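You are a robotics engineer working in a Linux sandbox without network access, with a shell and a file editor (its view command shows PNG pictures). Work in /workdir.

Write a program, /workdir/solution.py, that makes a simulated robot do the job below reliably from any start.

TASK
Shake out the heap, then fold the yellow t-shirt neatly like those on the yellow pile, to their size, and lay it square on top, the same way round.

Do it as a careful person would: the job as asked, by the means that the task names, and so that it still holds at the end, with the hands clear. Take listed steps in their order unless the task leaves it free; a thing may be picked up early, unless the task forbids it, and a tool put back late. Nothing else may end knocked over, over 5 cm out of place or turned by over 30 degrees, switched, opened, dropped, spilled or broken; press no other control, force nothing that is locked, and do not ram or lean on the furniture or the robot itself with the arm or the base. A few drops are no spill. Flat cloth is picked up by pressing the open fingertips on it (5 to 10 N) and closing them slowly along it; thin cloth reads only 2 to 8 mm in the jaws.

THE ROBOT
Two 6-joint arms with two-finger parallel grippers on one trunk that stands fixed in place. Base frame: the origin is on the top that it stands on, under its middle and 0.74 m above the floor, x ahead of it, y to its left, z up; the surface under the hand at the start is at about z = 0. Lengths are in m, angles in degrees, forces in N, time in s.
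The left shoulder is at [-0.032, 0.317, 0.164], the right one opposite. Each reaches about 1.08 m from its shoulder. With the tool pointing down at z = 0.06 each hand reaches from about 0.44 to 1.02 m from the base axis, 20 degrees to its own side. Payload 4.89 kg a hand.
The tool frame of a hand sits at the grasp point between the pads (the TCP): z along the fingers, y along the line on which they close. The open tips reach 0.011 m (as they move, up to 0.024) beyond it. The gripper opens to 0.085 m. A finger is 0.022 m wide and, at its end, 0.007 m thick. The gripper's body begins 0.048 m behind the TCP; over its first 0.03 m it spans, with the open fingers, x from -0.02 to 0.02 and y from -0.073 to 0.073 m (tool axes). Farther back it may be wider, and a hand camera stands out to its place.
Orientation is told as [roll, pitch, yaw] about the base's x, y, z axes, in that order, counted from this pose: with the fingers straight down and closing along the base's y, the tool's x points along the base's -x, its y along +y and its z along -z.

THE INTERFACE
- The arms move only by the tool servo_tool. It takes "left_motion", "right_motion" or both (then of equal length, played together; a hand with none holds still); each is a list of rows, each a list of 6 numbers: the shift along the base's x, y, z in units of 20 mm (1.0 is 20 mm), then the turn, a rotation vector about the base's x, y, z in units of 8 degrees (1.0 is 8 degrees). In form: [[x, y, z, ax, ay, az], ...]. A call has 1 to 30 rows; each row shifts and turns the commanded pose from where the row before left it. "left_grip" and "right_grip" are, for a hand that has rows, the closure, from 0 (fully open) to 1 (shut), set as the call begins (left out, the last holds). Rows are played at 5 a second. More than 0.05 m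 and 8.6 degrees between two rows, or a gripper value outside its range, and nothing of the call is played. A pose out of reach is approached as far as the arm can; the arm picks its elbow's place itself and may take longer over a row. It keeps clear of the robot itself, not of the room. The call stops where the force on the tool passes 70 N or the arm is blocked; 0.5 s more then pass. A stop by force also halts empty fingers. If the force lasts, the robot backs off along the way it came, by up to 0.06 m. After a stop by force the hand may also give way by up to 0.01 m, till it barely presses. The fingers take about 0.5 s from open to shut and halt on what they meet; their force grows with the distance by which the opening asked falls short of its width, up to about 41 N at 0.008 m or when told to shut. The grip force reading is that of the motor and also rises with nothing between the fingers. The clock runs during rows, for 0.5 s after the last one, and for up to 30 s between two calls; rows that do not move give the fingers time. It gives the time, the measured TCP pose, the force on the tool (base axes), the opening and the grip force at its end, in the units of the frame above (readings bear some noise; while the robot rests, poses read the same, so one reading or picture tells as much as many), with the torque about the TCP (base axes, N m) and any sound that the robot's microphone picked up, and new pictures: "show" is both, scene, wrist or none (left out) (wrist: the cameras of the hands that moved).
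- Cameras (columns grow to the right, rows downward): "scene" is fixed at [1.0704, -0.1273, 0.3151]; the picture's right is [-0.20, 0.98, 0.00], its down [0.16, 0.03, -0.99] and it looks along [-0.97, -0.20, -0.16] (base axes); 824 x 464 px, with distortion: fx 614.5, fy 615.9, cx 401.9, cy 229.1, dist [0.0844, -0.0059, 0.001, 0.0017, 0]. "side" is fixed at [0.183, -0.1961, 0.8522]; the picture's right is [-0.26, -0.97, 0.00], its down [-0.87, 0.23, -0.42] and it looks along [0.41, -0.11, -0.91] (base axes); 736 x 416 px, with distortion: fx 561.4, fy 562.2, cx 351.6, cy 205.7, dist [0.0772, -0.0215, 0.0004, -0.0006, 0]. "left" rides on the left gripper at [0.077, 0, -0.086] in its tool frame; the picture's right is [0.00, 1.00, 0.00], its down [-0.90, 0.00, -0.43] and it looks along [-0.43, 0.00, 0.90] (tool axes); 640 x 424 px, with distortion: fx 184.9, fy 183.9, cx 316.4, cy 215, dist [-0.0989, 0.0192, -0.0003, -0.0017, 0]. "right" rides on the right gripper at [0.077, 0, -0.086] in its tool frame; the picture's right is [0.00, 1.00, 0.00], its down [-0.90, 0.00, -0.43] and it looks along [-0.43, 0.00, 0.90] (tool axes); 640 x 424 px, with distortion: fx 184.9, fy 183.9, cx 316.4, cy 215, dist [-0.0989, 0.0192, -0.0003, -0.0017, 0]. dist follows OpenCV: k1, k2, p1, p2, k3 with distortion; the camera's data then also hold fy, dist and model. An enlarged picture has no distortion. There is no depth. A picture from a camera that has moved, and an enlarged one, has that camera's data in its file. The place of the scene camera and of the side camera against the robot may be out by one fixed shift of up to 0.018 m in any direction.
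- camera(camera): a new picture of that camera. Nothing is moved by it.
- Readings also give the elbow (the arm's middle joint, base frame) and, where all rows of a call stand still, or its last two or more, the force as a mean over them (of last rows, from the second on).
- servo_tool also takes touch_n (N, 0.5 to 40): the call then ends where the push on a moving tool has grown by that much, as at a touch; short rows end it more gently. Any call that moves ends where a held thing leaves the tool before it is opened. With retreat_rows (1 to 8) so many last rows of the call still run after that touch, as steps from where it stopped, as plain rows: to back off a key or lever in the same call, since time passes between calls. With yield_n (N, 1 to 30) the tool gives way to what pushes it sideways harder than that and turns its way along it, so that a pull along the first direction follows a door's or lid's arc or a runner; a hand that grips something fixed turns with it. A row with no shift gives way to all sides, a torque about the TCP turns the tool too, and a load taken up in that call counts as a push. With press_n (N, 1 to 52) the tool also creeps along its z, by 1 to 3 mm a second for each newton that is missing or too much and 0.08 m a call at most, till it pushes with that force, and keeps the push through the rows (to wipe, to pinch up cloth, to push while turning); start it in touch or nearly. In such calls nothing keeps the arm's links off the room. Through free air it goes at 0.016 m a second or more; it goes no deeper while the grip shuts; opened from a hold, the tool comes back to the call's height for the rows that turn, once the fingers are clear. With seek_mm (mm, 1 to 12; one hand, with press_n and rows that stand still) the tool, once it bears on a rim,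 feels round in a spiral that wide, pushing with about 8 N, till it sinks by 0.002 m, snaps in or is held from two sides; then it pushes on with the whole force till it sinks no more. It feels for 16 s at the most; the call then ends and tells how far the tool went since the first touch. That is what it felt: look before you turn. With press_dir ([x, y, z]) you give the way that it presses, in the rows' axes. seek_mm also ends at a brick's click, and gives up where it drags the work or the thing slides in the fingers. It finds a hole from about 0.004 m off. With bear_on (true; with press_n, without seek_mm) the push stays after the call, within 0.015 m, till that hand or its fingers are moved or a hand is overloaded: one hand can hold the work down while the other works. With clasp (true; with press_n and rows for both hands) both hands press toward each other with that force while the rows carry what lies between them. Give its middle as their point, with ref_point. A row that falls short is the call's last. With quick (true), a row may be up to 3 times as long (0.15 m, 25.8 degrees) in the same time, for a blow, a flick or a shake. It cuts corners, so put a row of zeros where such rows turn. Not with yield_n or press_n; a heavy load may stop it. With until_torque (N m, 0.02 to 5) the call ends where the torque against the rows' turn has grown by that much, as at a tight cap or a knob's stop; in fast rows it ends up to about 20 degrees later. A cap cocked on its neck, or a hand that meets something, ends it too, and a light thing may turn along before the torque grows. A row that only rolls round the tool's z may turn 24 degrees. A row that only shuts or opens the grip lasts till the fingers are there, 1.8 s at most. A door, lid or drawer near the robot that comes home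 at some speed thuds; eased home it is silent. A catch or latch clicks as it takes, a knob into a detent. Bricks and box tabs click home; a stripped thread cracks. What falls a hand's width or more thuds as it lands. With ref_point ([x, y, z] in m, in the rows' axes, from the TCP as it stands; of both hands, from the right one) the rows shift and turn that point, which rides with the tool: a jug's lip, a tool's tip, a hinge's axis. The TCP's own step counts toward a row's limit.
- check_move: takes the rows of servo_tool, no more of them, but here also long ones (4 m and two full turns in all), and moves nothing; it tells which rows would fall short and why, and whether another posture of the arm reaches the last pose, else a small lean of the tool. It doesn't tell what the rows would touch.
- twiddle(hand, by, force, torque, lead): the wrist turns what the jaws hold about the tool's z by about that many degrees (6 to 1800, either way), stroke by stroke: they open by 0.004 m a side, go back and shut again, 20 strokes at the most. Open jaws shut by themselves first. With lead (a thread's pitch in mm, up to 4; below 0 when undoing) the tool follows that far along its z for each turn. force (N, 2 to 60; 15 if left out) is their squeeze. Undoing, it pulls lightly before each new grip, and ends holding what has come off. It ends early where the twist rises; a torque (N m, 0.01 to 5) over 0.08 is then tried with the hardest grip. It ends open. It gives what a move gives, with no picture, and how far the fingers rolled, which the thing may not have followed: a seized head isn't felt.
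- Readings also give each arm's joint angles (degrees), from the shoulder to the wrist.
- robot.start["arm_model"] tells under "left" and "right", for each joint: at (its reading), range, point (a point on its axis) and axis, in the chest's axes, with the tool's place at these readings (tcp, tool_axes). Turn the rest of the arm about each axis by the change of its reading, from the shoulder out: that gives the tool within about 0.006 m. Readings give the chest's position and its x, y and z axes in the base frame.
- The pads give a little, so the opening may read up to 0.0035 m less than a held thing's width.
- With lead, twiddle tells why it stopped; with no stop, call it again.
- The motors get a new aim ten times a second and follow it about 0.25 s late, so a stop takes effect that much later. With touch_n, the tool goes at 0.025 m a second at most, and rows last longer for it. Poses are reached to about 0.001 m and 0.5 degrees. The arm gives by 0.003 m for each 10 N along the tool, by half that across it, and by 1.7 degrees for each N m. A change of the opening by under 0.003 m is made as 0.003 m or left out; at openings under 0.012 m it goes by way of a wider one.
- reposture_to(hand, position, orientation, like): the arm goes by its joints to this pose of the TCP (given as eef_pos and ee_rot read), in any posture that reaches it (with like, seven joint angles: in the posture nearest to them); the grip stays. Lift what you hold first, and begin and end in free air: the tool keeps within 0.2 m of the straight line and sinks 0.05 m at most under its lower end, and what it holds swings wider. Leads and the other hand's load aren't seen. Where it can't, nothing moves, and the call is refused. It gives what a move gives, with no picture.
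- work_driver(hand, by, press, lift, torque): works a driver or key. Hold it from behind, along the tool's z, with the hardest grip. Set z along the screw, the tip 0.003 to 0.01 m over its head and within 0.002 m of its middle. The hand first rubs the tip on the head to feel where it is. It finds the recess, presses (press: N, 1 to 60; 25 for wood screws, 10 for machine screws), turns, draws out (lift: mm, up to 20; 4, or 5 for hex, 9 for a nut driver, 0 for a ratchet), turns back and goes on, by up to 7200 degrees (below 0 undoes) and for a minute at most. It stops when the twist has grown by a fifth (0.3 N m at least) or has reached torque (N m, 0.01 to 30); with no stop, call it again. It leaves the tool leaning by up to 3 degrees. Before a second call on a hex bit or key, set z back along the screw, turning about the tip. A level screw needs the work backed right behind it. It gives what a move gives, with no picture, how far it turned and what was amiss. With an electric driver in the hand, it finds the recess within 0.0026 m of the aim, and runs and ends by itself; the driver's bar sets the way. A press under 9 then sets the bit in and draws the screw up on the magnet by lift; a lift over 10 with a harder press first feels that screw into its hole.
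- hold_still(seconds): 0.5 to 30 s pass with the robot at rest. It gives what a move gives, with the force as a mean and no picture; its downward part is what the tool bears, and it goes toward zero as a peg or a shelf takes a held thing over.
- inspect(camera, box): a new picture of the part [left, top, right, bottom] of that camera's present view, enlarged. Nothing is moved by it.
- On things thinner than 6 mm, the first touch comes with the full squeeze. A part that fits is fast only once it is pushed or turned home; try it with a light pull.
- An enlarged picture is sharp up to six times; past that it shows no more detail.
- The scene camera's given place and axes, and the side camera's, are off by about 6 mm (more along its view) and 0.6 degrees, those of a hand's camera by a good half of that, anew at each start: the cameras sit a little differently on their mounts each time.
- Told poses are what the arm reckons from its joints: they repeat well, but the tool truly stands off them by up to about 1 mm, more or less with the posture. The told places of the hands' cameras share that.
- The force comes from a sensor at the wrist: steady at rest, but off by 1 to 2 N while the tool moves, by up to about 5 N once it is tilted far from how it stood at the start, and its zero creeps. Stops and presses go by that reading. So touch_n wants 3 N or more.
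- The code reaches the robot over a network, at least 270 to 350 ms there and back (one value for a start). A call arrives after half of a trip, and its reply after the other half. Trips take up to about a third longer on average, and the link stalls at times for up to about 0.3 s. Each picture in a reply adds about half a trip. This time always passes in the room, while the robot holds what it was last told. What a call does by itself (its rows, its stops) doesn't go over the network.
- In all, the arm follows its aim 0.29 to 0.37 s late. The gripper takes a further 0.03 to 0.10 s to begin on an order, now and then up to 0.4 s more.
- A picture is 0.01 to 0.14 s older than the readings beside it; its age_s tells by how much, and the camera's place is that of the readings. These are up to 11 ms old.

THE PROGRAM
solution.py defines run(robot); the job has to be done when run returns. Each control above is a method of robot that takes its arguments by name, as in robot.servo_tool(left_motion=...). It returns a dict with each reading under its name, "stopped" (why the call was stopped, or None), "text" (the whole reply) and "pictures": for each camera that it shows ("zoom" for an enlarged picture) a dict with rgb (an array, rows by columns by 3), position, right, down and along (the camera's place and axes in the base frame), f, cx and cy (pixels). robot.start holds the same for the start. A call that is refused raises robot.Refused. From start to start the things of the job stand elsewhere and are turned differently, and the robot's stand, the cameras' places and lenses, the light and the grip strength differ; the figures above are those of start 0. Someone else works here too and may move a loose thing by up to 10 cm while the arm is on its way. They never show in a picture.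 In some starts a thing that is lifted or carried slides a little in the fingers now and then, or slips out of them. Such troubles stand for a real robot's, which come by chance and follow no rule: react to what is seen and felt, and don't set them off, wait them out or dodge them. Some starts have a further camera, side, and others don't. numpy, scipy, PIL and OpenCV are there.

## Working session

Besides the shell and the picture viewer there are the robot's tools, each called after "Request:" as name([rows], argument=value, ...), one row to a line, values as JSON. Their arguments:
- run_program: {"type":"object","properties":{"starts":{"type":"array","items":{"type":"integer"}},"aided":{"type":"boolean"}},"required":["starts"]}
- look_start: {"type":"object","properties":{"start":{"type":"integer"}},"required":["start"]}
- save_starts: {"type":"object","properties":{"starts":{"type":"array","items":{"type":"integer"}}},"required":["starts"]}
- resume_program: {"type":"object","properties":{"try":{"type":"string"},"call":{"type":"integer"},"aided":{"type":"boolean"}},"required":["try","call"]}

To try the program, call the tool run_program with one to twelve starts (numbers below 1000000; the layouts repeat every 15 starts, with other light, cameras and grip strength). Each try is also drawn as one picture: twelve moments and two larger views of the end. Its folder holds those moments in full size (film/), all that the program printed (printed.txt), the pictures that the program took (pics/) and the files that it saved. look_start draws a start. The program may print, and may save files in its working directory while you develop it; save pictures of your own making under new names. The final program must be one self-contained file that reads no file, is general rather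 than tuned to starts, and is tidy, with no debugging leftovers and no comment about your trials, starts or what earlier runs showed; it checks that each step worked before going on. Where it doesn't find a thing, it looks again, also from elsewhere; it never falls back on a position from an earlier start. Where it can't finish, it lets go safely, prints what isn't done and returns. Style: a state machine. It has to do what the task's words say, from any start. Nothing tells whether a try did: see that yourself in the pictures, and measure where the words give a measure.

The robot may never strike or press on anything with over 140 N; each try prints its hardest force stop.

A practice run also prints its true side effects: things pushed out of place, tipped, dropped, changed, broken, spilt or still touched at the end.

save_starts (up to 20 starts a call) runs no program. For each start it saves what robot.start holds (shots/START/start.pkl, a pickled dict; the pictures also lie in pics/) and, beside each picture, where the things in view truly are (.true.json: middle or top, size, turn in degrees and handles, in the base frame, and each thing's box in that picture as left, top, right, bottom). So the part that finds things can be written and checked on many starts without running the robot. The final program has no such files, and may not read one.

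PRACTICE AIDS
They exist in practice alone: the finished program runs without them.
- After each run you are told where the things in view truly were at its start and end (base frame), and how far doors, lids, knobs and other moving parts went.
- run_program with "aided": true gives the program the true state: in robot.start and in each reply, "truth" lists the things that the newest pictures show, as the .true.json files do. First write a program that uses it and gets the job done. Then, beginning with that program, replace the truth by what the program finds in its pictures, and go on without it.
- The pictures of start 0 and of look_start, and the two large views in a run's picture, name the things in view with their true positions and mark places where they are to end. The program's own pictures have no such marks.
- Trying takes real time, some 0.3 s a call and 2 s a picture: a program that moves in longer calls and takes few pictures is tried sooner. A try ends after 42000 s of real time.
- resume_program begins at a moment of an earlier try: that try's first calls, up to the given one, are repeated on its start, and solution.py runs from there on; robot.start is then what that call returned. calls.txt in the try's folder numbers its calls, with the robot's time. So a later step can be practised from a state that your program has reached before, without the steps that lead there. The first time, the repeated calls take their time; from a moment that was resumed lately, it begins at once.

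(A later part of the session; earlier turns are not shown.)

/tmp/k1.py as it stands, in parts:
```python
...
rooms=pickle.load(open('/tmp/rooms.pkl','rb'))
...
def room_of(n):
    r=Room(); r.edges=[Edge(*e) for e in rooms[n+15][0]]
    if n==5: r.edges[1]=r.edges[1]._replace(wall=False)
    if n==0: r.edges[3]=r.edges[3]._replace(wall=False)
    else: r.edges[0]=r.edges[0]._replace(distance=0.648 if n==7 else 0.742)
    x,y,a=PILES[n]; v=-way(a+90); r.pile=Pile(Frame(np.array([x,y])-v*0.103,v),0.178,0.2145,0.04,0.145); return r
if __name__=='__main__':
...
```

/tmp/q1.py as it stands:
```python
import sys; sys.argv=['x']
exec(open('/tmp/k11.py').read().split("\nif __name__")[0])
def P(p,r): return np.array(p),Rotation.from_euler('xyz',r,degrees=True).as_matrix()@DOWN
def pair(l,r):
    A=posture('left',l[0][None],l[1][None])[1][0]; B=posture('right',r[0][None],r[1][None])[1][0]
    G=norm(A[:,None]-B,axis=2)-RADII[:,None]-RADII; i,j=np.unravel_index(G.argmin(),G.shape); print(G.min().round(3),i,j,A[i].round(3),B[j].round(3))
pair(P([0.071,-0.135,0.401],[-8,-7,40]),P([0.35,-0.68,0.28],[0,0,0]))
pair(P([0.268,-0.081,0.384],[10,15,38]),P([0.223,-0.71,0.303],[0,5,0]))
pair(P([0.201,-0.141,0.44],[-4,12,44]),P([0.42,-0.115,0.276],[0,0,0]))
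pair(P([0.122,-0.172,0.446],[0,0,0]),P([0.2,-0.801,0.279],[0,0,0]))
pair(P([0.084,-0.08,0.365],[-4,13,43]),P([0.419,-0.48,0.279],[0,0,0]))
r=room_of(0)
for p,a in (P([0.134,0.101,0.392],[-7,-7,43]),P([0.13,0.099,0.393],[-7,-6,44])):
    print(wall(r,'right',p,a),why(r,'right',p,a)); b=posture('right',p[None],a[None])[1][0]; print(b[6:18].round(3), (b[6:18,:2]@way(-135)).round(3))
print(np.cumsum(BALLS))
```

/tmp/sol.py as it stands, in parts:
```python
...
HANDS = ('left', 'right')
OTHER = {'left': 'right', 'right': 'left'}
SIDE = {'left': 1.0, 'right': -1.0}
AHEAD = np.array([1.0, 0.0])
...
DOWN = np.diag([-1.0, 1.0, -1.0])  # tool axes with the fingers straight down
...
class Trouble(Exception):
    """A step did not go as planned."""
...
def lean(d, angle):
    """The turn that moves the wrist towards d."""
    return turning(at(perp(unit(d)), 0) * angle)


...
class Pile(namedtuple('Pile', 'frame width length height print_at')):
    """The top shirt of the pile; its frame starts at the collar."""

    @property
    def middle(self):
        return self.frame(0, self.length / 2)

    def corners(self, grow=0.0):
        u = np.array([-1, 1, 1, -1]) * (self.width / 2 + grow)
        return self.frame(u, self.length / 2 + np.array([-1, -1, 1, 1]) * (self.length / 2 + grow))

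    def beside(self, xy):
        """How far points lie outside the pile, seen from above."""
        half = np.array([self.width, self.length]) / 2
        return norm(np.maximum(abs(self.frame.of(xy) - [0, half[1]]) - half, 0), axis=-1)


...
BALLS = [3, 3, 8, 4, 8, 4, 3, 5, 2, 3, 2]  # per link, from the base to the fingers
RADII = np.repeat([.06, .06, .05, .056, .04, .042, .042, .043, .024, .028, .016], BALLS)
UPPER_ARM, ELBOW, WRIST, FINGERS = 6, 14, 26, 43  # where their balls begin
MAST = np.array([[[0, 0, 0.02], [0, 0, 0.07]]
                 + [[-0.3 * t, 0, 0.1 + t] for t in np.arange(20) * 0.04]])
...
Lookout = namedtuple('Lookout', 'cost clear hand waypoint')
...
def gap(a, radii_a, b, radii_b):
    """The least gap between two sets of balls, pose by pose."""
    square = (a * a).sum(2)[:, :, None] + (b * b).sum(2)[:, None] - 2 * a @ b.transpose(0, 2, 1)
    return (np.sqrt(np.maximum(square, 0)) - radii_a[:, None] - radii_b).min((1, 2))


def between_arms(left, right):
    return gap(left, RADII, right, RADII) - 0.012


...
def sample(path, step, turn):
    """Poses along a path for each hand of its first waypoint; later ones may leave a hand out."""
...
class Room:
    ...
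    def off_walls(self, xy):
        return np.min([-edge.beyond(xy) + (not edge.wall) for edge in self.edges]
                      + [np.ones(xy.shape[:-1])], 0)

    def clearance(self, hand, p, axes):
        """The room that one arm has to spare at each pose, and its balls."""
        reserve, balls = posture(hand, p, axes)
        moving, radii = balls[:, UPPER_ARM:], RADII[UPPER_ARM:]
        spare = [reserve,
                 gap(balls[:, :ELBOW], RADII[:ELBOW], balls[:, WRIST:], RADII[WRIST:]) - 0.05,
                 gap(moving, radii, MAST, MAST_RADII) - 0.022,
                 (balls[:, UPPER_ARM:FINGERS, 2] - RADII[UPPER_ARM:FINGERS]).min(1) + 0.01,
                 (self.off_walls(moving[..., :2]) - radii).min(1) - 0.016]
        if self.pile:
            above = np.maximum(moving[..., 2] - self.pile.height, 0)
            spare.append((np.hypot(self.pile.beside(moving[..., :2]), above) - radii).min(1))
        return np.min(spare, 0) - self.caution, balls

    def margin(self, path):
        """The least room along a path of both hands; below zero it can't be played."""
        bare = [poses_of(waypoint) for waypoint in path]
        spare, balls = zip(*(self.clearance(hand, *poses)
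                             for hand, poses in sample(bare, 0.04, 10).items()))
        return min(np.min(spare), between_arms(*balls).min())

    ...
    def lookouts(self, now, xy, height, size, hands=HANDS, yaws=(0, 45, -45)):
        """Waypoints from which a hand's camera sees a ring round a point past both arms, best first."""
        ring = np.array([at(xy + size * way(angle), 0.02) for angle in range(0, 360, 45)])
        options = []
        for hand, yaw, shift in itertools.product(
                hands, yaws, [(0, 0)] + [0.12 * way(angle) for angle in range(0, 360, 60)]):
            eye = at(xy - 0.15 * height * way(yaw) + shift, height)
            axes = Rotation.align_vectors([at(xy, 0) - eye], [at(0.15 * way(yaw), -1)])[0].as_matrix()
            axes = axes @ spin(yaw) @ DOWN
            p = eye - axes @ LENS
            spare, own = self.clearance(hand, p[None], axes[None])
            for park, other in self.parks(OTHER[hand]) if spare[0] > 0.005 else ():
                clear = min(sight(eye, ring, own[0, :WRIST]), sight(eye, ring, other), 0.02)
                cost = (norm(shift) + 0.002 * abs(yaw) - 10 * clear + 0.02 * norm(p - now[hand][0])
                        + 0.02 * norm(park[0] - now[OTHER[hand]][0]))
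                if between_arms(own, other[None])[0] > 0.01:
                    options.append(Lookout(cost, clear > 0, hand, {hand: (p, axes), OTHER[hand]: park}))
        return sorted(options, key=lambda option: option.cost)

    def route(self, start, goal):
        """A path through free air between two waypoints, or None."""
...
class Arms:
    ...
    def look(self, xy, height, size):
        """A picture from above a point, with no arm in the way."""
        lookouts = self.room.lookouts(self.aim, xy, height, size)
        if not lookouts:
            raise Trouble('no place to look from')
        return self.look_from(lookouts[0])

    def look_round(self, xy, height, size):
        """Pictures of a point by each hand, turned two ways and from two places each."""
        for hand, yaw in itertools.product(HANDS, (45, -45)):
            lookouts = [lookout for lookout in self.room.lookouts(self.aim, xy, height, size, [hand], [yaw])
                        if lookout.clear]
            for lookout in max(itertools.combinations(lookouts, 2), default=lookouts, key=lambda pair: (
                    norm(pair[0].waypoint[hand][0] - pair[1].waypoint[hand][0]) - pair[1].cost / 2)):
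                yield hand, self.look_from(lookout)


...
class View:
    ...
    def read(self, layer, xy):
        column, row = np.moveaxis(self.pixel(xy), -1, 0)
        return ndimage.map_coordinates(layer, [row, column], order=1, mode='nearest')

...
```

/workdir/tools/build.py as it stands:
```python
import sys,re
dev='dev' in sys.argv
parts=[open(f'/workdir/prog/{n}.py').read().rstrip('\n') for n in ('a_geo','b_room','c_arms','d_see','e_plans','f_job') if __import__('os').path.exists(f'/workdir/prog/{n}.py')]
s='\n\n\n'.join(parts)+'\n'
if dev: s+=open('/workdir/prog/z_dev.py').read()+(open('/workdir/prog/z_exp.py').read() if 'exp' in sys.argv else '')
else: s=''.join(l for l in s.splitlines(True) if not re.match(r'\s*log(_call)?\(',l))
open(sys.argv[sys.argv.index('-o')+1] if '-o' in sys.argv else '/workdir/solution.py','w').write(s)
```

```bash
cd /workdir; python tools/build.py dev -o /tmp/sol.py; cat /tmp/k11.py; cat /tmp/h1.py | head -20; python /tmp/q2.py 2>&1 | cut -c1-1500 | head -70; python /tmp/q1.py
```

```text
import sys; args=sys.argv[1:]; sys.argv=['x']
exec(open('/tmp/k4.py').read().split("\nif __name__")[0])
def wall(r,h,p,a):
    b=posture(h,p[None],a[None])[1][0]; g=r.off_walls(b[UPPER_ARM:,:2])-RADII[UPPER_ARM:]-0.016
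    return f'wall {g.min():.3f}({g.argmin()+UPPER_ARM})'
def show(r,path):
  for w0,w in zip([path[0]]+path,path):
    m=r.margin([w0,w]); print(w['leg'],*[f"{h[0]} {np.round(w[h][0]+TIP*w[h][1][:,2],2)} z={np.round(-w[h][1][:2,2],2)}" for h in HANDS],f'm={m:.3f}')
    if m<0.004:
        for h in HANDS: print('        ',h,why(r,h,*w[h]),wall(r,h,*w[h]),'reach',posture2(h,w[h][0][None],w[h][1][None])[0][0].round(3))
        print('         between',between_arms(*[posture(h,w[h][0][None],w[h][1][None])[1] for h in HANDS]).round(3))
if __name__=='__main__':
  r=room_of(int(args[0])); x,y,a=map(float,args[1:4])
  site=Frame(np.array([x,y])-way(a)*LENGTH,way(a))
  got=[]; old=Room.ease
  def ease(self,path):
    c,p=old(self,path); got.append((c,p)); return c,p
  Room.ease=ease
  print(plan_half(r,site,0.44,{1:0.09,-1:0.09}) is not None,[(round(c,3),round(float(site.of(p[0]['left'][0][:2])[1]),3),round(r.margin(p),3)) for c,p in got])
  show(r,got[0][1])
import re,sys,ast,numpy as np,glob
def parse(line):
    m=re.match(r"#(\d+) t=([\d.]+) (.*?) ?l=(\[.*?\]) (\[.*?\]) w=([\d.]+) F=(\[.*?\]) r=(\[.*?\]) (\[.*?\]) w=([\d.]+) F=(\[.*?\])",line)
    if m: return dict(n=int(m[1]),t=float(m[2]),l=np.array(eval(m[4])),lr=eval(m[5]),lw=float(m[6]),lF=eval(m[7]),r=np.array(eval(m[8])),rr=eval(m[9]),rw=float(m[10]),rF=eval(m[11]))
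def truth(line):
    if "TRUTH {'name': 'yellow" in line:
        try: return ast.literal_eval(line.strip()[6:])
        except Exception: return None
if __name__=='__main__':
  for d in sys.argv[1:]:
    L=open(f'runs/{d}/log.txt').read().split('\n')
    try: a=next(i for i,l in enumerate(L) if l.startswith('== FOLD_HALF')); b=next(i for i,l in enumerate(L) if l.startswith('== STACK'))
    except StopIteration: continue
    t0=[truth(l) for l in L[:a] if truth(l)][-1]
    calls=[parse(l) for l in L[a:b] if parse(l)]
    e=next((i for i,l in enumerate(L) if i>b and l.startswith('==')),len(L))
    t1=next(truth(l) for l in L[b:] if truth(l))
    sc=[parse(l) for l in L[b:e] if parse(l)]
    neck=np.array(t0['neck'][:2]); hem=np.array(t0['own_corners'])[:2,:2]; v=hem.mean(0)-neck; v/=np.linalg.norm(v)
    pin=next(c for c in calls if c['lw']<0.02); k=calls.index(pin)
OK between [(-0.068, 'w2-w2'), (-0.058, 'body-w1'), (-0.058, 'body-w2'), (-0.055, 'body-body'), (-0.055, 'w1-w2'), (-0.035, 'jaws-jaws'), (-0.034, 'body-jaws'), (-0.003, 'cam-w2'), (-0.002, 'cam-jaws'), (-0.0, 'body-cam'), (-0.0, 'tips-tips'), (0.003, 'jaws-w2'), (0.003, 'w1-w1'), (0.004, 'body-tips'), (0.004, 'tips-w2'), (0.005, 'tips-w1'), (0.018, 'cam-tips'), (0.018, 'jaws-tips'), (0.022, 'cam-shoulder'), (0.028, 'cam-cam'), (0.028, 'jaws-w1'), (0.029, 'body-elbow'), (0.032, 'elbow-w2'), (0.033, 'jaws-shoulder'), (0.034, 'jaws-upper'), (0.036, 'body-fore'), (0.038, 'fore-w2'), (0.039, 'body-upper'), (0.042, 'cam-upper'), (0.043, 'upper-w2'), (0.046, 'cam-elbow'), (0.046, 'elbow-jaws'), (0.047, 'fore-w1'), (0.047, 'upper-w1'), (0.051, 'cam-fore'), (0.051, 'shoulder-tips'), (0.052, 'elbow-w1'), (0.052, 'tips-upper'), (0.055, 'body-shoulder')]
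other body cam 0.006 -0.012
other body body 0.01 0.008
other w2 jaws 0.004 -0.015
other cam shoulder 0.022 0.001
other jaws w2 0.008 -0.005
other jaws body 0.015 -0.003
other jaws body -0.001 -0.017
other body w2 -0.006 -0.02
other cam w2 -0.0 -0.015
other jaws w2 0.003 -0.018
other cam jaws -0.002 -0.013
other body w2 -0.007 -0.024
other jaws body -0.035 -0.047
body self shoulder-jaws 0.054 self shoulder-jaws 0.046
joint 3 at its end (1 is at the shoulder) joints [125 160  90  63 132 624] self 0.200(13,39) mast 0.172
body mast jaws 0.013 mast jaws -0.007
body mast jaws -0.007 mast jaws -0.024
body self shoulder-jaws 0.042 self shoulder-jaws 0.025
body mast w2 0.020 mast w2 0.009
body self shoulder-jaws 0.048 self shoulder-jaws 0.023
the arm can't take that pose from this posture joints [115  23 120  38  61 -19] self -0.013(5,44) mast -0.014
body mast jaws 0.025 mast jaws 0.008
body mast jaws 0.032 mast tips 0.023
body self shoulder-cam 0.016 self shoulder-cam 0.008
body mast tips 0.008 mast jaws -0.005
joint 3 at its end (1 is at the shoulder) joints [122 160 110  52 128 595] self 0.252(13,30) mast 0.168
body self shoulder-tips 0.028 self shoulder-tips 0.016
joint 3 at its end (1 is at the shoulder) joints [118 160  97  46  59 703] self 0.232(13,40) mast 0.148
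body mast elbow 0.033 mast elbow -0.009
body self shoulder-tips 0.050 self shoulder-tips 0.031
joint 3 at its end (1 is at the shoulder) joints [123 160  88  60 128 573] self 0.209(13,39) mast 0.169
body self shoulder-jaws 0.045 self shoulder-jaws 0.029
body mast jaws 0.023 mast w2 0.012
body self shoulder-cam 0.033 self shoulder-cam 0.025
body mast cam -0.003 mast cam -0.016
body mast elbow 0.018 mast elbow 0.004
body mast w1 0.003 mast w1 -0.014
body mast jaws 0.018 mast jaws 0.011
body mast elbow 0.018 mast elbow -0.050
joint 3 at its end (1 is at the shoulder) joints [121 160 105  61 141 662] self 0.234(13,39) mast 0.159
body self shoulder-tips 0.061 self shoulder-tips 0.047
body self shoulder-tips 0.037 self shoulder-cam 0.029
body mast cam 0.000 mast cam -0.017
body mast cam -0.000 mast cam -0.016
joint 3 at its end (1 is at the shoulder) joints [117 160  94  58 159 599] self 0.195(13,39) mast 0.155
body self shoulder-tips 0.031 self shoulder-tips 0.018
body mast tips -0.018 mast tips -0.032
body self shoulder-cam 0.017 self shoulder-cam 0.013
body mast jaws 0.023 mast jaws 0.015
joint 3 at its end (1 is at the shoulder) joints [112 160  91  59 141 651] self 0.208(13,39) mast 0.133
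OK [(-0.042, 'mast-w2'), (-0.038, 'mast-w1'), (-0.025, 'mast-cam'), (-0.023, 'mast-body'), (-0.018, 'mast-tips'), (-0.012, 'upper-tips'), (-0.01, 'shoulder-tips'), (-0.007, 'mast-jaws'), (0.0, 'mast-elbow'), (0.009, 'mast-upper'), (0.016, 'shoulder-cam'), (0.02, 'shoulder-jaws'), (0.028, 'upper-jaws'), (0.03, 'upper-cam'), (0.042, 'base-w1'), (0.042, 'shoulder-body'), (0.046, 'upper-body'), (0.047, 'upper-w2'), (0.048, 'base-cam'), (0.049, 'base-tips'), (0.053, 'shoulder-w2'), (0.055, 'base-jaws'), (0.056, 'upper-w1'), (0.06, 'shoulder-w1'), (0.069, 'base-body')]
0.045 42 12 [ 0.082 -0.16   0.465] [ 0.132 -0.262  0.513]
0.046 39 17 [ 0.236 -0.127  0.495] [ 0.176 -0.223  0.551]
0.019 42 30 [ 0.232 -0.154  0.501] [ 0.319 -0.159  0.518]
0.045 36 15 [ 0.122 -0.172  0.575] [ 0.099 -0.314  0.576]
0.052 39 12 [ 0.038 -0.114  0.475] [ 0.02  -0.235  0.504]
wall 0.032(6) joints [ 88  78 142  56 136 379] self 0.240(13,30) mast 0.102
[[-0.071 -0.376  0.164]
 [-0.07  -0.374  0.225]
 [-0.07  -0.372  0.285]
 [-0.069 -0.37   0.346]
 [-0.068 -0.368  0.407]
 [-0.067 -0.366  0.467]
 [-0.067 -0.363  0.528]
 [-0.066 -0.361  0.589]
 [ 0.076 -0.409  0.589]
 [ 0.026 -0.392  0.589]
 [-0.024 -0.375  0.589]
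 [-0.074 -0.358  0.589]] [0.316 0.314 0.312 0.31  0.308 0.306 0.304 0.302 0.235 0.259 0.282 0.306]
wall 0.031(6) joints [ 88  78 141  56 137 379] self 0.240(13,30) mast 0.100
[[-0.071 -0.377  0.164]
 [-0.07  -0.375  0.225]
 [-0.07  -0.372  0.285]
 [-0.069 -0.37   0.346]
 [-0.068 -0.368  0.407]
 [-0.067 -0.366  0.467]
 [-0.067 -0.363  0.528]
 [-0.066 -0.361  0.589]
 [ 0.077 -0.408  0.589]
 [ 0.026 -0.392  0.589]
 [-0.024 -0.375  0.589]
 [-0.074 -0.358  0.589]] [0.317 0.315 0.312 0.31  0.308 0.306 0.304 0.302 0.235 0.258 0.282 0.306]
[ 3  6 14 18 26 30 33 38 40 43 45]
```

```bash
cd /workdir; for d in runs/024_start* runs/025_start*; do echo "$d $(grep -h '^pile \[' $d/log.txt | head -1) | $(grep -h '   check' $d/log.txt | head -2 | tr '\n' ' ')"; done; grep -n "top = \|pile.height" prog_v2/e_plans.py; cat /tmp/h2.py; cat /tmp/k4.py; cat /tmp/k8.py
```

```text
runs/024_start165 pile [0.1852, 0.0949] 42.1376 0.1797 0.2206 0.0389 | 
runs/024_start166 pile [0.1516, -0.2244] 161.5651 0.1815 0.2176 0.0299 |    check [0.0093, -0.0455, 0.0811, -0.0063] 0.0249 0.0867 0.1456 0.7452 1.5083 
runs/024_start167 pile [0.1187, -0.2414] 173.211 0.1904 0.2248 0.0232 |    check [-0.0113, -0.0677, 0.0563, -0.0732] -0.0137 0.0507 0.1509 0.8354 1.2617 
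runs/024_start168 pile [0.1283, -0.1736] -178.3153 0.1775 0.213 0.0329 |    check [-0.0095, -0.0121, 0.026, -0.0017] -0.0165 0.1323 0.1417 0.8651 1.11 
runs/024_start169 pile [0.1542, -0.1938] 180.0 0.178 0.216 0.037 |    check [-0.002, 0.006, 0.004, 0.002] 0.0006 0.1424 0.1438 0.9427 1.19 
runs/024_start170 pile [0.1187, -0.1902] 173.6598 0.1721 0.2069 0.0465 |    check [0.0022, 0.0052, 0.006, 0.0015] 0.0113 0.1396 0.1381 0.9216 1.0467 
runs/024_start171 pile [0.1398, -0.1894] -165.9637 0.1834 0.2212 0.0364 |    check [-0.0143, -0.0104, 0.039, 0.0046] 0.0077 0.122 0.147 0.8336 1.2283 
runs/024_start172 pile [0.0154, -0.1755] 167.7352 0.1799 0.2163 0.0404 | 
runs/024_start174 pile [0.1257, -0.1914] 178.0251 0.1781 0.2149 0.0435 |    check [-0.0119, 0.0037, 0.0007, 0.0051] -0.0098 0.1474 0.1426 0.9152 1.1783 
runs/024_start176 pile [0.1384, -0.1837] -173.1572 0.1854 0.223 0.0305 | 
runs/024_start178 pile [0.1425, -0.1907] 164.5388 0.1824 0.22 0.0295 |    check [-0.0289, -0.0111, -0.0056, -0.0028] -0.0061 0.1255 0.1464 0.8915 1.1983 
runs/024_start179 pile [0.1372, -0.1726] 180.0 0.176 0.214 0.0348 |    check [-0.019, -0.011, 0.009, -0.003] -0.0053 0.1195 0.1424 0.8682 1.0633 
runs/025_start150  | 
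runs/025_start157  | 
runs/025_start165  | 
runs/025_start166 pile [0.1527, -0.2236] 161.565 0.1796 0.2144 0.0337 | 
runs/025_start167 pile [0.1156, -0.234] 173.6599 0.1809 0.2182 0.0342 | 
runs/025_start170 pile [0.1169, -0.1902] 173.6598 0.1771 0.2129 0.0328 | 
runs/025_start171  | 
runs/025_start172  | 
runs/025_start176  | 
runs/025_start178  | 
4:Stop = namedtuple('Stop', 'leg points z turn step care', defaults=(np.eye(3), 0.049, 0))
128:    drop, top = length - v - 0.035, pile.height + 0.008
import sys,ast,re,numpy as np
np.set_printoptions(precision=3,suppress=True,linewidth=200)
sys.path.insert(0,'/tmp'); from h1 import parse,truth
for d in sys.argv[1:]:
    L=open(f'runs/{d}/log.txt').read().split('\n')
    for e in [i for i,l in enumerate(L) if l.startswith('== CHECK')]:
        P=[ast.literal_eval(l.strip()[6:]) for l in L[:e] if "TRUTH {'name': 'folded" in l]; P0=P[0]; P=P[-1]
        a=np.radians(P['yaw']+90); v=-np.array([np.cos(a),np.sin(a)]); u=np.array([v[1],-v[0]]); c=np.array(P['centre'][:2])
        F=lambda p:(np.array(p)[...,:2]-c)@np.array([u,v]).T
        t=next((truth(l) for l in L[e:] if truth(l)),None)
        if not t: continue
        C=F(t['corners']); A=np.r_[C,F(t['own_corners']),[F(t['neck'])]]
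        b=max(i for i,l in enumerate(L[:e]) if l.startswith('== STACK'))
        print(d[-3:],'u',A[:,0].min().round(3),A[:,0].max().round(3),'v',A[:,1].min().round(3),A[:,1].max().round(3),'size',np.ptp(A,axis=0),'neck',F(t['neck']),'top',t['top_z'],'pile moved',np.round(np.array(P['centre'][:2])-P0['centre'][:2],3),P['yaw']-P0['yaw'])
        print('     corners',C.round(3).tolist(),'own',F(t['own_corners']).round(3).tolist())
        print('     widths',[(c['lw'],c['rw']) for c in map(parse,L[b:e]) if c and c['lw']<0.02])
import sys,inspect
exec(open('/tmp/k1.py').read().split("if __name__")[0])
src=open('/tmp/sol.py').read(); a=src.index('def posture'); b=src.index('def gap')
exec(src[a:b].replace('def posture','def posture2').replace("return reserve,","return np.r_[[0.805-span],spare,[1000*(radius-0.145)]],"))
def why(r,h,p,a):
    sp,balls=posture2(h,p[None],a[None]); moving,radii=balls[:,UPPER_ARM:],RADII[UPPER_ARM:]
    A,B=balls[0,:ELBOW],balls[0,WRIST:]; G=norm(A[:,None]-B,axis=2)-RADII[:ELBOW,None]-RADII[WRIST:]; i,j=np.unravel_index(G.argmin(),G.shape)
    return f"joints {np.round(sp[1:,0]).astype(int)} self {G.min()-0.05:.3f}({i},{j+WRIST}) mast {gap(moving, radii, MAST, MAST_RADII)[0] - 0.022:.3f}"
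if __name__=='__main__':
  for n in map(int,sys.argv[1:]):
    r=room_of(n); pile=r.pile; d=-pile.frame.v
    for v,z in ((0.243,0.197),(0.188,0.152),(0.148,0.124),(0.107,0.096)):
        for tilt,s in ((0,0),(15,0),(0,30),(15,30),(0,45),(-15,-30)):
            pts=pile.frame(np.array([0.068,-0.068]),v); left=pile.frame.u
            w={h:pose(p,z,lean(d,tilt)@lean(left,s)@jaws(g*d)) for h,p,g in zip(HANDS,pts,(1,-1))}
            bl=[posture(h,w[h][0][None],w[h][1][None])[1] for h in HANDS]
            print(n,v,tilt,s,'R',why(r,'right',*w['right']),'| L',why(r,'left',*w['left'])[-10:],f'between {between_arms(*bl)[0]:.3f}')
import sys; args=sys.argv[1:]; sys.argv=['x']
exec(open('/tmp/k4.py').read().split("\nif __name__")[0])
def wall(r,h,p,a):
    b=posture(h,p[None],a[None])[1][0]; g=r.off_walls(b[UPPER_ARM:,:2])-RADII[UPPER_ARM:]-0.016
    return f'wall {g.min():.3f}({g.argmin()+UPPER_ARM})'
n=int(args[0]); r=room_of(n)
if n==0: r.edges[3]=r.edges[3]._replace(wall=False)
pile=r.pile; d=-pile.frame.v
site=Frame((float(args[1]),float(args[2])),way(float(args[3])))
got=[]; old=Room.ease
def ease(self,path):
    c,p=old(self,path); got.append((c,p)); return c,p
Room.ease=ease
print(plan_stack(r,site,0.236,{1:0.09,-1:0.09},10) is not None,[round(c,3) for c,p in got])
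c,path=min(got,key=lambda g:g[0])
for w0,w in zip([path[0]]+path,path):
    o=[]
    for h in HANDS:
        p,a=w[h]; tip=p+TIP*a[:,2]; z=-a[:,2]
        o.append(f"{h[0]} uv={np.round(pile.frame.of(tip[:2]),2)} z={tip[2]:.2f} t={math.degrees(math.atan2(z[:2]@d,z[2])):.0f} s={math.degrees(math.asin(z[:2]@pile.frame.u)):.0f}")
    m=r.margin([w0,w])
    print(w['leg'],*o,f'm={m:.3f}')
    if m<0.004:
        for h in HANDS: print('        ',h,why(r,h,*w[h]),wall(r,h,*w[h]),'reach',posture2(h,w[h][0][None],w[h][1][None])[0][0].round(3))
```

```bash
cd /workdir; awk '/^== STACK/{f=1} f' runs/024_start169/log.txt | cut -c1-330 | grep -v TRUTH | head -30; grep TRUTH runs/024_start169/log.txt | tail -3
```

```text
== STACK 162.4
#62 t=168.3  l=[0.34,0.013,0.452] [0,0,0] w=0.085 F=[-1,0,0] r=[0.418,-0.099,0.278] [0,0,0] w=0.032 F=[0,-1,0]
#63 inspect
   collar 0.002 [0.0062, 0.0144] 0.3165
   packet 0.2333 [0.175, 0.177, 0.179, 0.177, 0.179] 0.9357
#64 t=171.1  l=[0.419,0.102,0.278] [0,0,0] w=0.085 F=[0,0,0] r=[0.163,-0.193,0.362] [0,0,0] w=0.085 F=[0,0,0]
#65 inspect
pile again (array([ 0.1542, -0.1938]), 180.0, 0.18, 0.216)
#66 t=176.4  l=[0.294,0.071,0.026] [10,0,-86] w=0.0491 F=[-2,0,11] r=[0.302,-0.063,0.027] [-10,0,93] w=0.0495 F=[-2,-1,10]
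#67 t=182.4  l=[0.294,0.071,0.03] [11,0,-86] w=0.0047 F=[2,0,9] r=[0.302,-0.063,0.03] [-10,-1,93] w=0.0059 F=[-1,1,9]
#68 t=184.8  l=[0.408,0.078,0.114] [0,0,-86] w=0.0043 F=[0,0,0] r=[0.417,-0.058,0.113] [0,0,93] w=0.0043 F=[0,0,0]
   left behind 1 0.0 1.0
   left behind 1 0.0 0.0
   left behind -1 0.0 0.0
   left behind -1 0.0 1.0
#69 t=191.4  l=[0.038,-0.119,0.277] [-15,-14,-86] w=0.0043 F=[1,-1,0] r=[0.037,-0.256,0.275] [15,14,94] w=0.0043 F=[1,1,0]
#70 t=196.4  l=[0.232,-0.125,0.088] [-45,0,-90] w=0.0043 F=[0,-1,0] r=[0.232,-0.261,0.086] [45,0,90] w=0.0039 F=[0,0,2]
#71 t=204.0  l=[0.292,-0.125,0.133] [-45,0,-90] w=0.0324 F=[1,0,0] r=[0.291,-0.261,0.132] [45,0,90] w=0.032 F=[1,0,2]
#72 t=207.8  l=[0.239,-0.125,0.137] [-30,0,-90] w=0.0 F=[0,-1,0] r=[0.238,-0.261,0.135] [30,0,90] w=0.0 F=[0,-1,1]
== CHECK 207.8
#73 t=211.4  l=[0.5,-0.099,0.281] [0,0,0] w=0.0 F=[0,-1,0] r=[0.163,-0.193,0.364] [0,0,0] w=0.085 F=[0,0,0]
#74 inspect
   check [-0.002, 0.006, 0.004, 0.002] 0.0006 0.1424 0.1438 0.9427 1.19
   TRUTH {'name': 'folded yellow t-shirt','centre': [0.158,-0.193,0.031],'size': [0.189,0.229,0.021],'yaw': -91.0,'tilt': 0,'foot_top_z': [0.021,0.042]}
   TRUTH {'name': 'yellow t-shirt','centre': [0.143,-0.191,0.058],'corners': [[0.046,-0.111,0.055],[0.057,-0.283,0.049],[0.252,-0.271,0.055],[0.241,-0.107,0.062]],'top_z': 0.082,'own_corners': [[0.245,-0.154,0.05],[0.23,-0.221,0.054],[0.169,-0.157,0.06],[0.168,-0.192,0.057]],'lies_open': 0.25,'neck': [0.236,-0.183,0.048]}
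   TRUTH {'name': 'folded yellow t-shirt','centre': [0.158,-0.193,0.031],'size': [0.189,0.229,0.021],'yaw': -91.0,'tilt': 0,'foot_top_z': [0.021,0.042]}
```

```bash
cd /workdir; cp -r prog prog_v3; python - <<'EOF'
import re
def sub(f,a,b,n=1):
    s=open(f).read(); assert s.count(a)>=1,(f,a); open(f,'w').write(s.replace(a,b) if n==0 else s.replace(a,b,n))
A,B,C,D,E,F=(f'prog/{n}.py' for n in 'a_geo b_room c_arms d_see e_plans f_job'.split())
sub(A,'''    def corners(self, grow=0.0):''','''    @property
    def top(self):
        """Its highest point, a little above the print."""
        return self.height + 0.008

    def corners(self, grow=0.0):''')
sub(B,'''UPPER_ARM, ELBOW, WRIST, FINGERS = 6, 14, 26, 43  # where their balls begin
''','''BULK = RADII + np.repeat([0, .032, .036, .036, .02, 0, 0, 0, .004, .006, 0], BALLS)  # with housings
SHOULDER, UPPER_ARM, ELBOW, WRIST, FINGERS = 3, 6, 14, 26, 43  # where their balls begin
''')
sub(B,'''    return gap(left, RADII, right, RADII) - 0.012''','''    return gap(left, BULK, right, BULK) - 0.012''')
sub(B,'''                 (self.off_walls(moving[..., :2]) - radii).min(1) - 0.016]
        if self.pile:
            above = np.maximum(moving[..., 2] - self.pile.height, 0)''','''                 (self.off_walls(balls[..., :2]) - BULK)[:, SHOULDER:].min(1) - 0.012]
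        if self.pile:
            above = np.maximum(moving[..., 2] - self.pile.top, 0)''')
sub(B,'''                if between_arms(own, other[None])[0] > 0.01:
                    options.append(Lookout(cost, clear > 0, hand, {hand: (p, axes), OTHER[hand]: park}))''','''                room = min(spare[0], between_arms(own, other[None])[0])
                if room > 0.005:
                    options.append(Lookout(cost + 3 * max(0.03 - room, 0), clear > 0, hand,
                                           {hand: (p, axes), OTHER[hand]: park}))''')
sub(C,'''        lookouts = self.room.lookouts(self.aim, xy, height, size)
        if not lookouts:
            raise Trouble('no place to look from')
        return self.look_from(lookouts[0])
''','''        for lookout in self.room.lookouts(self.aim, xy, height, size)[:10]:
            with suppress(Trouble):
                return self.look_from(lookout)
        raise Trouble('no place to look from')
''')
sub(C,'''                yield hand, self.look_from(lookout)''','''                with suppress(Trouble):
                    yield hand, self.look_from(lookout)''')
sub(E,"pile.height + 0.008","pile.top + 0.008")
EOF
python tools/build.py dev -o /tmp/sol.py
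cat > /tmp/r1.py <<'EOF'
import sys; args=sys.argv[1:]; sys.argv=['x']
exec(open('/tmp/k4.py').read().split("\nif __name__")[0])
class FA(Arms):
    def __init__(s,room):
        s.room=room; s.aim={h:(np.array([0.34,0.26*SIDE[h],0.42]),lean(AHEAD,32)@DOWN) for h in HANDS}
    def look_from(s,lo):
        t=time.time(); p=s.room.route(s.aim,lo.waypoint)
        d=' '.join(f"{h[0]}={np.round(lo.waypoint[h][0],2)}" for h in HANDS)
        if p is None: print('   NO WAY',lo.hand,d); raise Trouble('x')
        m=s.room.margin([s.aim]+p) if p else 1
        n=len(sample([s.aim]+p,0.049,8.5)['left'][0])
        print(f'   {lo.hand} {d} m={m:.3f} end={s.room.margin([lo.waypoint]):.3f} rows={n} clear={lo.clear} {time.time()-t:.1f}s'); s.aim=dict(lo.waypoint)
for n in map(int,args):
    r=room_of(n); pile=r.pile._replace(height=0.034); r.pile=None
    if n==0: r.edges[2]=r.edges[2]._replace(distance=0.428)
    a=FA(r); print('layout',n)
    list(a.look_round(pile.middle,0.47,0.08)); print('  pile'); a.look(pile.middle,0.45,0.13); r.pile=pile
    print('  heap'); a.look(np.array((0.493,-0.418) if n==0 else (0.33,0.38)),0.54,0.1)
EOF
python /tmp/r1.py 0 1 2 7 11 13
```

```text
layout 0
   left l=[0.24 0.19 0.37] r=[ 0.42 -0.1   0.28] m=0.015 end=0.040 rows=7 clear=True 0.0s
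   left l=[0.14 0.02 0.4 ] r=[ 0.42 -0.1   0.28] m=0.040 end=0.040 rows=6 clear=True 0.0s
   left l=[0.24 0.02 0.37] r=[ 0.42 -0.1   0.28] m=0.039 end=0.039 rows=12 clear=True 0.0s
   left l=[0.14 0.19 0.4 ] r=[ 0.42 -0.1   0.28] m=0.039 end=0.040 rows=6 clear=True 0.0s
   right l=[0.42 0.1  0.28] r=[0.2  0.11 0.38] m=0.023 end=0.023 rows=12 clear=True 0.0s
   right l=[0.42 0.3  0.28] r=[0.29 0.11 0.37] m=0.023 end=0.059 rows=6 clear=True 0.0s
   right l=[0.42 0.3  0.28] r=[0.2  0.1  0.38] m=0.025 end=0.025 rows=12 clear=True 0.0s
   right l=[0.42 0.3  0.28] r=[0.29 0.1  0.37] m=0.025 end=0.061 rows=3 clear=True 0.0s
  pile
   left l=[0.2  0.1  0.36] r=[0.5  0.1  0.28] m=0.049 end=0.074 rows=14 clear=True 0.0s
  heap
   right l=[0.42 0.1  0.28] r=[ 0.49 -0.42  0.45] m=0.017 end=0.025 rows=13 clear=True 0.0s
layout 1
   left l=[ 0.2  -0.14  0.37] r=[ 0.2  -0.8   0.28] m=0.039 end=0.039 rows=22 clear=True 0.0s
   left l=[ 0.11 -0.14  0.38] r=[ 0.2  -0.8   0.28] m=0.039 end=0.041 rows=3 clear=True 0.0s
   left l=[ 0.15 -0.23  0.38] r=[ 0.42 -0.1   0.28] m=0.012 end=0.012 rows=26 clear=True 0.0s
   left l=[ 0.1  -0.14  0.4 ] r=[ 0.2  -0.8   0.28] m=0.012 end=0.057 rows=26 clear=True 0.0s
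   right l=[0.42 0.1  0.28] r=[ 0.25 -0.22  0.37] m=0.057 end=0.124 rows=31 clear=True 0.0s
   right l=[0.42 0.1  0.28] r=[ 0.05 -0.22  0.4 ] m=0.054 end=0.064 rows=6 clear=True 0.0s
   right l=[0.42 0.1  0.28] r=[ 0.05 -0.23  0.4 ] m=0.057 end=0.057 rows=12 clear=True 0.0s
   right l=[0.42 0.1  0.28] r=[ 0.25 -0.23  0.37] m=0.047 end=0.124 rows=6 clear=True 0.0s
  pile
   right l=[0.42 0.1  0.28] r=[ 0.21 -0.14  0.36] m=0.124 end=0.124 rows=7 clear=True 0.0s
  heap
   left l=[0.33 0.38 0.45] r=[ 0.42 -0.1   0.28] m=0.075 end=0.075 rows=8 clear=True 0.0s
layout 2
   left l=[ 0.17 -0.15  0.37] r=[ 0.42 -0.1   0.28] m=0.039 end=0.039 rows=11 clear=True 0.0s
   left l=[ 0.07 -0.15  0.38] r=[ 0.2  -0.8   0.28] m=0.038 end=0.038 rows=28 clear=True 0.0s
   left l=[ 0.07 -0.15  0.4 ] r=[ 0.2  -0.8   0.28] m=0.038 end=0.047 rows=12 clear=True 0.0s
   left l=[ 0.17 -0.16  0.39] r=[ 0.2  -0.8   0.28] m=0.045 end=0.045 rows=4 clear=True 0.0s
   right l=[ 0.5  -0.1   0.28] r=[ 0.02 -0.23  0.4 ] m=0.036 end=0.067 rows=33 clear=True 0.0s
   right l=[ 0.5  -0.1   0.28] r=[ 0.17 -0.15  0.37] m=0.067 end=0.124 rows=5 clear=True 0.0s
   right l=[ 0.5  -0.1   0.28] r=[ 0.17 -0.16  0.39] m=0.124 end=0.124 rows=12 clear=True 0.0s
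   right l=[ 0.5  -0.1   0.28] r=[ 0.02 -0.24  0.4 ] m=0.060 end=0.060 rows=5 clear=True 0.0s
  pile
   right l=[ 0.5  -0.1   0.28] r=[ 0.07 -0.15  0.38] m=0.060 end=0.087 rows=7 clear=True 0.0s
  heap
   left l=[0.33 0.38 0.45] r=[ 0.42 -0.1   0.28] m=0.072 end=0.072 rows=13 clear=True 0.0s
layout 7
   left l=[ 0.07 -0.09  0.37] r=[ 0.35 -0.68  0.28] m=0.049 end=0.049 rows=21 clear=True 0.0s
   left l=[ 0.07 -0.09  0.37] r=[ 0.2  -0.8   0.28] m=0.049 end=0.057 rows=5 clear=True 0.0s
   left l=[ 0.07 -0.09  0.39] r=[ 0.2  -0.8   0.28] m=0.057 end=0.057 rows=12 clear=True 0.0s
   left l=[ 0.12 -0.18  0.37] r=[ 0.42 -0.1   0.28] m=0.026 end=0.026 rows=25 clear=True 0.0s
   right l=[ 0.5  -0.1   0.28] r=[ 0.07 -0.09  0.37] m=0.026 end=0.076 rows=22 clear=True 0.0s
   right l=[ 0.5  -0.1   0.28] r=[-0.03 -0.26  0.4 ] m=0.016 end=0.016 rows=6 clear=True 0.0s
   right l=[ 0.5  -0.1   0.28] r=[-0.08 -0.18  0.4 ] m=0.016 end=0.055 rows=12 clear=True 0.0s
   right l=[ 0.5  -0.1   0.28] r=[ 0.12 -0.18  0.37] m=0.055 end=0.076 rows=6 clear=True 0.0s
  pile
   right l=[ 0.5  -0.1   0.28] r=[ 0.03 -0.18  0.36] m=0.076 end=0.076 rows=7 clear=True 0.0s
  heap
   left l=[0.33 0.38 0.45] r=[ 0.42 -0.1   0.28] m=0.076 end=0.076 rows=13 clear=True 0.0s
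layout 11
   left l=[ 0.19 -0.1   0.37] r=[ 0.42 -0.1   0.28] m=0.039 end=0.041 rows=9 clear=True 0.0s
   left l=[ 0.1  -0.1   0.38] r=[ 0.42 -0.1   0.28] m=0.041 end=0.050 rows=3 clear=True 0.0s
   left l=[ 0.09 -0.1   0.4 ] r=[ 0.42 -0.1   0.28] m=0.050 end=0.068 rows=12 clear=True 0.0s
   left l=[ 0.24 -0.19  0.37] r=[ 0.42 -0.3   0.28] m=0.012 end=0.012 rows=6 clear=True 0.0s
   right l=[ 0.5  -0.1   0.28] r=[ 0.24 -0.18  0.37] m=0.012 end=0.101 rows=13 clear=True 0.0s
   right l=[ 0.5  -0.1   0.28] r=[ 0.04 -0.18  0.4 ] m=0.094 end=0.104 rows=6 clear=True 0.0s
   right l=[ 0.5  -0.1   0.28] r=[ 0.04 -0.19  0.4 ] m=0.083 end=0.083 rows=12 clear=True 0.0s
   right l=[ 0.5  -0.1   0.28] r=[ 0.24 -0.19  0.37] m=0.083 end=0.091 rows=6 clear=True 0.0s
  pile
   right l=[ 0.5  -0.1   0.28] r=[ 0.15 -0.19  0.36] m=0.091 end=0.106 rows=7 clear=True 0.0s
  heap
   left l=[0.33 0.38 0.45] r=[ 0.42 -0.1   0.28] m=0.079 end=0.079 rows=13 clear=True 0.0s
layout 13
   left l=[ 0.19 -0.1   0.37] r=[ 0.42 -0.1   0.28] m=0.036 end=0.038 rows=9 clear=True 0.0s
   left l=[ 0.1  -0.1   0.38] r=[ 0.42 -0.1   0.28] m=0.038 end=0.050 rows=3 clear=True 0.0s
   left l=[ 0.09 -0.1   0.4 ] r=[ 0.42 -0.1   0.28] m=0.050 end=0.070 rows=12 clear=True 0.0s
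   left l=[ 0.24 -0.19  0.37] r=[ 0.42 -0.3   0.28] m=0.010 end=0.010 rows=6 clear=True 0.0s
   right l=[ 0.5  -0.1   0.28] r=[ 0.24 -0.18  0.37] m=0.010 end=0.100 rows=13 clear=True 0.0s
   right l=[ 0.5  -0.1   0.28] r=[ 0.05 -0.18  0.4 ] m=0.092 end=0.102 rows=6 clear=True 0.0s
   right l=[ 0.5  -0.1   0.28] r=[ 0.05 -0.19  0.4 ] m=0.086 end=0.086 rows=12 clear=True 0.0s
   right l=[ 0.5  -0.1   0.28] r=[ 0.24 -0.19  0.37] m=0.085 end=0.089 rows=6 clear=True 0.0s
  pile
   right l=[ 0.5  -0.1   0.28] r=[ 0.15 -0.19  0.36] m=0.089 end=0.105 rows=7 clear=True 0.0s
  heap
   left l=[0.33 0.38 0.45] r=[ 0.42 -0.1   0.28] m=0.084 end=0.084 rows=13 clear=True 0.0s
```

```bash
cd /workdir; sed -i 's/0.103,v),0.178,0.2145,0.04,0.145)/0.108,v),0.18,0.216,0.034,0.145)/' /tmp/k1.py; python -c "
import pickle; r=pickle.load(open('/tmp/rooms.pkl','rb')); print(r[15][0])"; (python /tmp/k1.py 0 1 2 3 4 5 6 > /tmp/o1.txt &  python /tmp/k1.py 7 8 9 10 11 12 13 14 > /tmp/o2.txt; wait); cat /tmp/o1.txt /tmp/o2.txt | cut -c1-200
```

```text
[(array([0.70090926, 0.71325045]), np.float64(0.3880000000000017), False), (array([-0.71325045,  0.70090926]), np.float64(0.720000000000002), True), (array([-0.70090926, -0.71325045]), np.float64(0.4160000000000017), True), (array([ 0.71325045, -0.70090926]), np.float64(0.788000000000002), True)]

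layout 0
   site 0.0257 [ 0.6   -0.106] -138     rehearse None
   site 0.0269 [ 0.602 -0.116] -148     rehearse None
   site 0.0274 [ 0.599 -0.129] -158     rehearse None
   site 0.0285 [ 0.582 -0.091] -128     rehearse None
   site 0.0312 [ 0.64  -0.195] -168     rehearse None
   site 0.0319 [ 0.541 -0.07 ] -118     rehearse None
   site 0.0329 [ 0.552 -0.166] -148     rehearse None
   site 0.0331 [ 0.58  -0.155] -168     rehearse None
   site 0.0337 [ 0.599 -0.199] -158     rehearse None
   site 0.034 [ 0.53  -0.136] -138     rehearse None
   site 0.035 [ 0.496 -0.036] -108     rehearse None
   site 0.0362 [ 0.635 -0.262] -178     rehearse None
   site 0.0364 [ 0.57  -0.225] -168     rehearse None
   site 0.0368 [ 0.529 -0.199] -158     rehearse None
   site 0.0368 [ 0.44  -0.017] -98     rehearse None
   site 0.0372 [ 0.512 -0.091] -128     rehearse None
   site 0.0379 [ 0.382 -0.025] -88     rehearse None
   site 0.0405 [ 0.335 -0.04 ] -78     rehearse None
   site 0.0407 [ 0.555 -0.172] -178     rehearse None
   site 0.0408 [ 0.643 -0.33 ] 172     rehearse None
   site 0.0413 [ 0.492 -0.206] -148     rehearse None
   site 0.0415 [ 0.39  -0.067] -98     rehearse None
   site 0.0431 [ 0.595 -0.322] -178     rehearse None
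   site 0.0438 [ 0.299 -0.061] -68     rehearse Noneno room to fold the shirt 26.4s

layout 1
   site 0.0164 [0.235 0.006] 1     rehearse 0.0263     rehearse 0.0     rehearse 0.0     rehearse 0.0018     rehearse 0.0     rehearse 0.0245
   site 0.0166 [0.429 0.231] -79     rehearse 0.0072     rehearse 0.0036     rehearse None
  -> [0.235 0.006] 1 4.3s

layout 2
   site 0.0111 [0.226 0.045] 4     rehearse 0.0105     rehearse 0.0002     rehearse 0.0002     rehearse 0.0015     rehearse 0.0002     rehearse 0.0489
   site 0.0114 [0.226 0.032] -6     rehearse 0.011     rehearse 0.0003     rehearse 0.0003     rehearse 0.0018     rehearse 0.0003     rehearse 0.0487
  -> [0.226 0.045] 4 11.7s

layout 3
   site 0.0138 [0.235 0.052] 2     rehearse 0.0452     rehearse 0.0001     rehearse 0.0001     rehearse 0.0019     rehearse 0.0001     rehearse 0.0232
   site 0.0161 [0.225 0.122] 2     rehearse 0.0106     rehearse 0.0001     rehearse 0.0007     rehearse 0.0019     rehearse 0.0001     rehearse 0.0234
  -> [0.225 0.122] 2 7.2s

layout 4
   site 0.0152 [0.235 0.074] -1     rehearse 0.0261     rehearse 0.0     rehearse 0.0     rehearse 0.0018     rehearse 0.0     rehearse 0.0158
  -> [0.235 0.074] -1 3.6s

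layout 5
   site 0.0137 [0.227 0.066] -7     rehearse 0.011     rehearse 0.0003     rehearse 0.0003     rehearse 0.0023     rehearse 0.0003     rehearse 0.019
  -> [0.227 0.066] -7 3.3s

layout 6
   site 0.015 [0.236 0.015] 4     rehearse 0.1002     rehearse 0.0002     rehearse 0.0002     rehearse 0.003     rehearse 0.0002     rehearse 0.0424
   site 0.0175 [0.226 0.125] 4     rehearse 0.0112     rehearse 0.0002     rehearse 0.001     rehearse 0.0024     rehearse 0.0002     rehearse 0.0435
  -> [0.226 0.125] 4 9.8s

layout 7
   site 0.0229 [0.135 0.081] -3     rehearse 0.0116     rehearse 0.0006     rehearse 0.0001     rehearse 0.0025     rehearse 0.0001     rehearse 0.0636
   site 0.0232 [0.135 0.161] -3     rehearse 0.012     rehearse 0.001     rehearse 0.0125     rehearse 0.0028     rehearse 0.001     rehearse 0.0945
   site 0.024 [0.145 0.011] -3     rehearse 0.0848
   site 0.0243 [0.127 0.094] 7     rehearse 0.0067     rehearse 0.0012     rehearse 0.1403
  -> [0.135 0.081] -3 11.6s

layout 8
   site 0.0132 [0.235 0.039] 3     rehearse 0.1001     rehearse 0.0001     rehearse 0.0001     rehearse 0.0019     rehearse 0.0001     rehearse 0.026
   site 0.015 [0.225 0.109] 3     rehearse 0.0109     rehearse 0.0001     rehearse 0.0001     rehearse 0.0019     rehearse 0.0001     rehearse 0.026
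  -> [0.225 0.109] 3 7.1s

layout 9
   site 0.0133 [0.235 0.071] -3     rehearse 0.1001     rehearse 0.0001     rehearse 0.0001     rehearse 0.0027     rehearse 0.0001     rehearse 0.0202
   site 0.0159 [0.227 0.024] 7     rehearse 0.0112     rehearse 0.0003     rehearse 0.0003     rehearse 0.0023     rehearse 0.0003     rehearse 0.0202
  -> [0.227 0.024] 7 6.7s

layout 10
   site 0.0173 [0.235 0.079] 3     rehearse 0.1003     rehearse 0.0001     rehearse 0.0001     rehearse 0.002     rehearse 0.0001     rehearse 0.013
   site 0.0198 [0.227 0.136] -7     rehearse 0.0256     rehearse 0.0003     rehearse 0.0003     rehearse 0.0023     rehearse 0.0003     rehearse 0.0137
  -> [0.227 0.136] -7 3.0s

layout 11
   site 0.0154 [0.226 0.048] 6     rehearse 0.011     rehearse 0.0003     rehearse 0.0003     rehearse 0.0018     rehearse 0.0003     rehearse 0.0263
  -> [0.226 0.048] 6 3.5s

layout 12
   site 0.0122 [0.235 0.028] -2     rehearse 0.0263     rehearse 0.0001     rehearse 0.0001     rehearse 0.0019     rehearse 0.0001     rehearse 0.0216
   site 0.0122 [0.235 0.098] -2     rehearse 0.0261     rehearse 0.0001     rehearse 0.0001     rehearse 0.0019     rehearse 0.0001     rehearse 0.0216
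  -> [0.235 0.098] -2 8.0s

layout 13
   site 0.0188 [0.236 0.035] 4     rehearse 0.1001     rehearse 0.0002     rehearse 0.0002     rehearse 0.003     rehearse 0.0002     rehearse 0.0169
   site 0.0199 [0.226 0.112] -6     rehearse 0.0115     rehearse 0.0003     rehearse 0.0003     rehearse 0.0018     rehearse 0.0003     rehearse 0.0169
  -> [0.226 0.112] -6 6.7s

layout 14
   site 0.0143 [0.235 0.034] -1     rehearse 0.0261     rehearse 0.0     rehearse 0.0     rehearse 0.0018     rehearse 0.0     rehearse 0.0142
  -> [0.235 0.034] -1 1.7s
```

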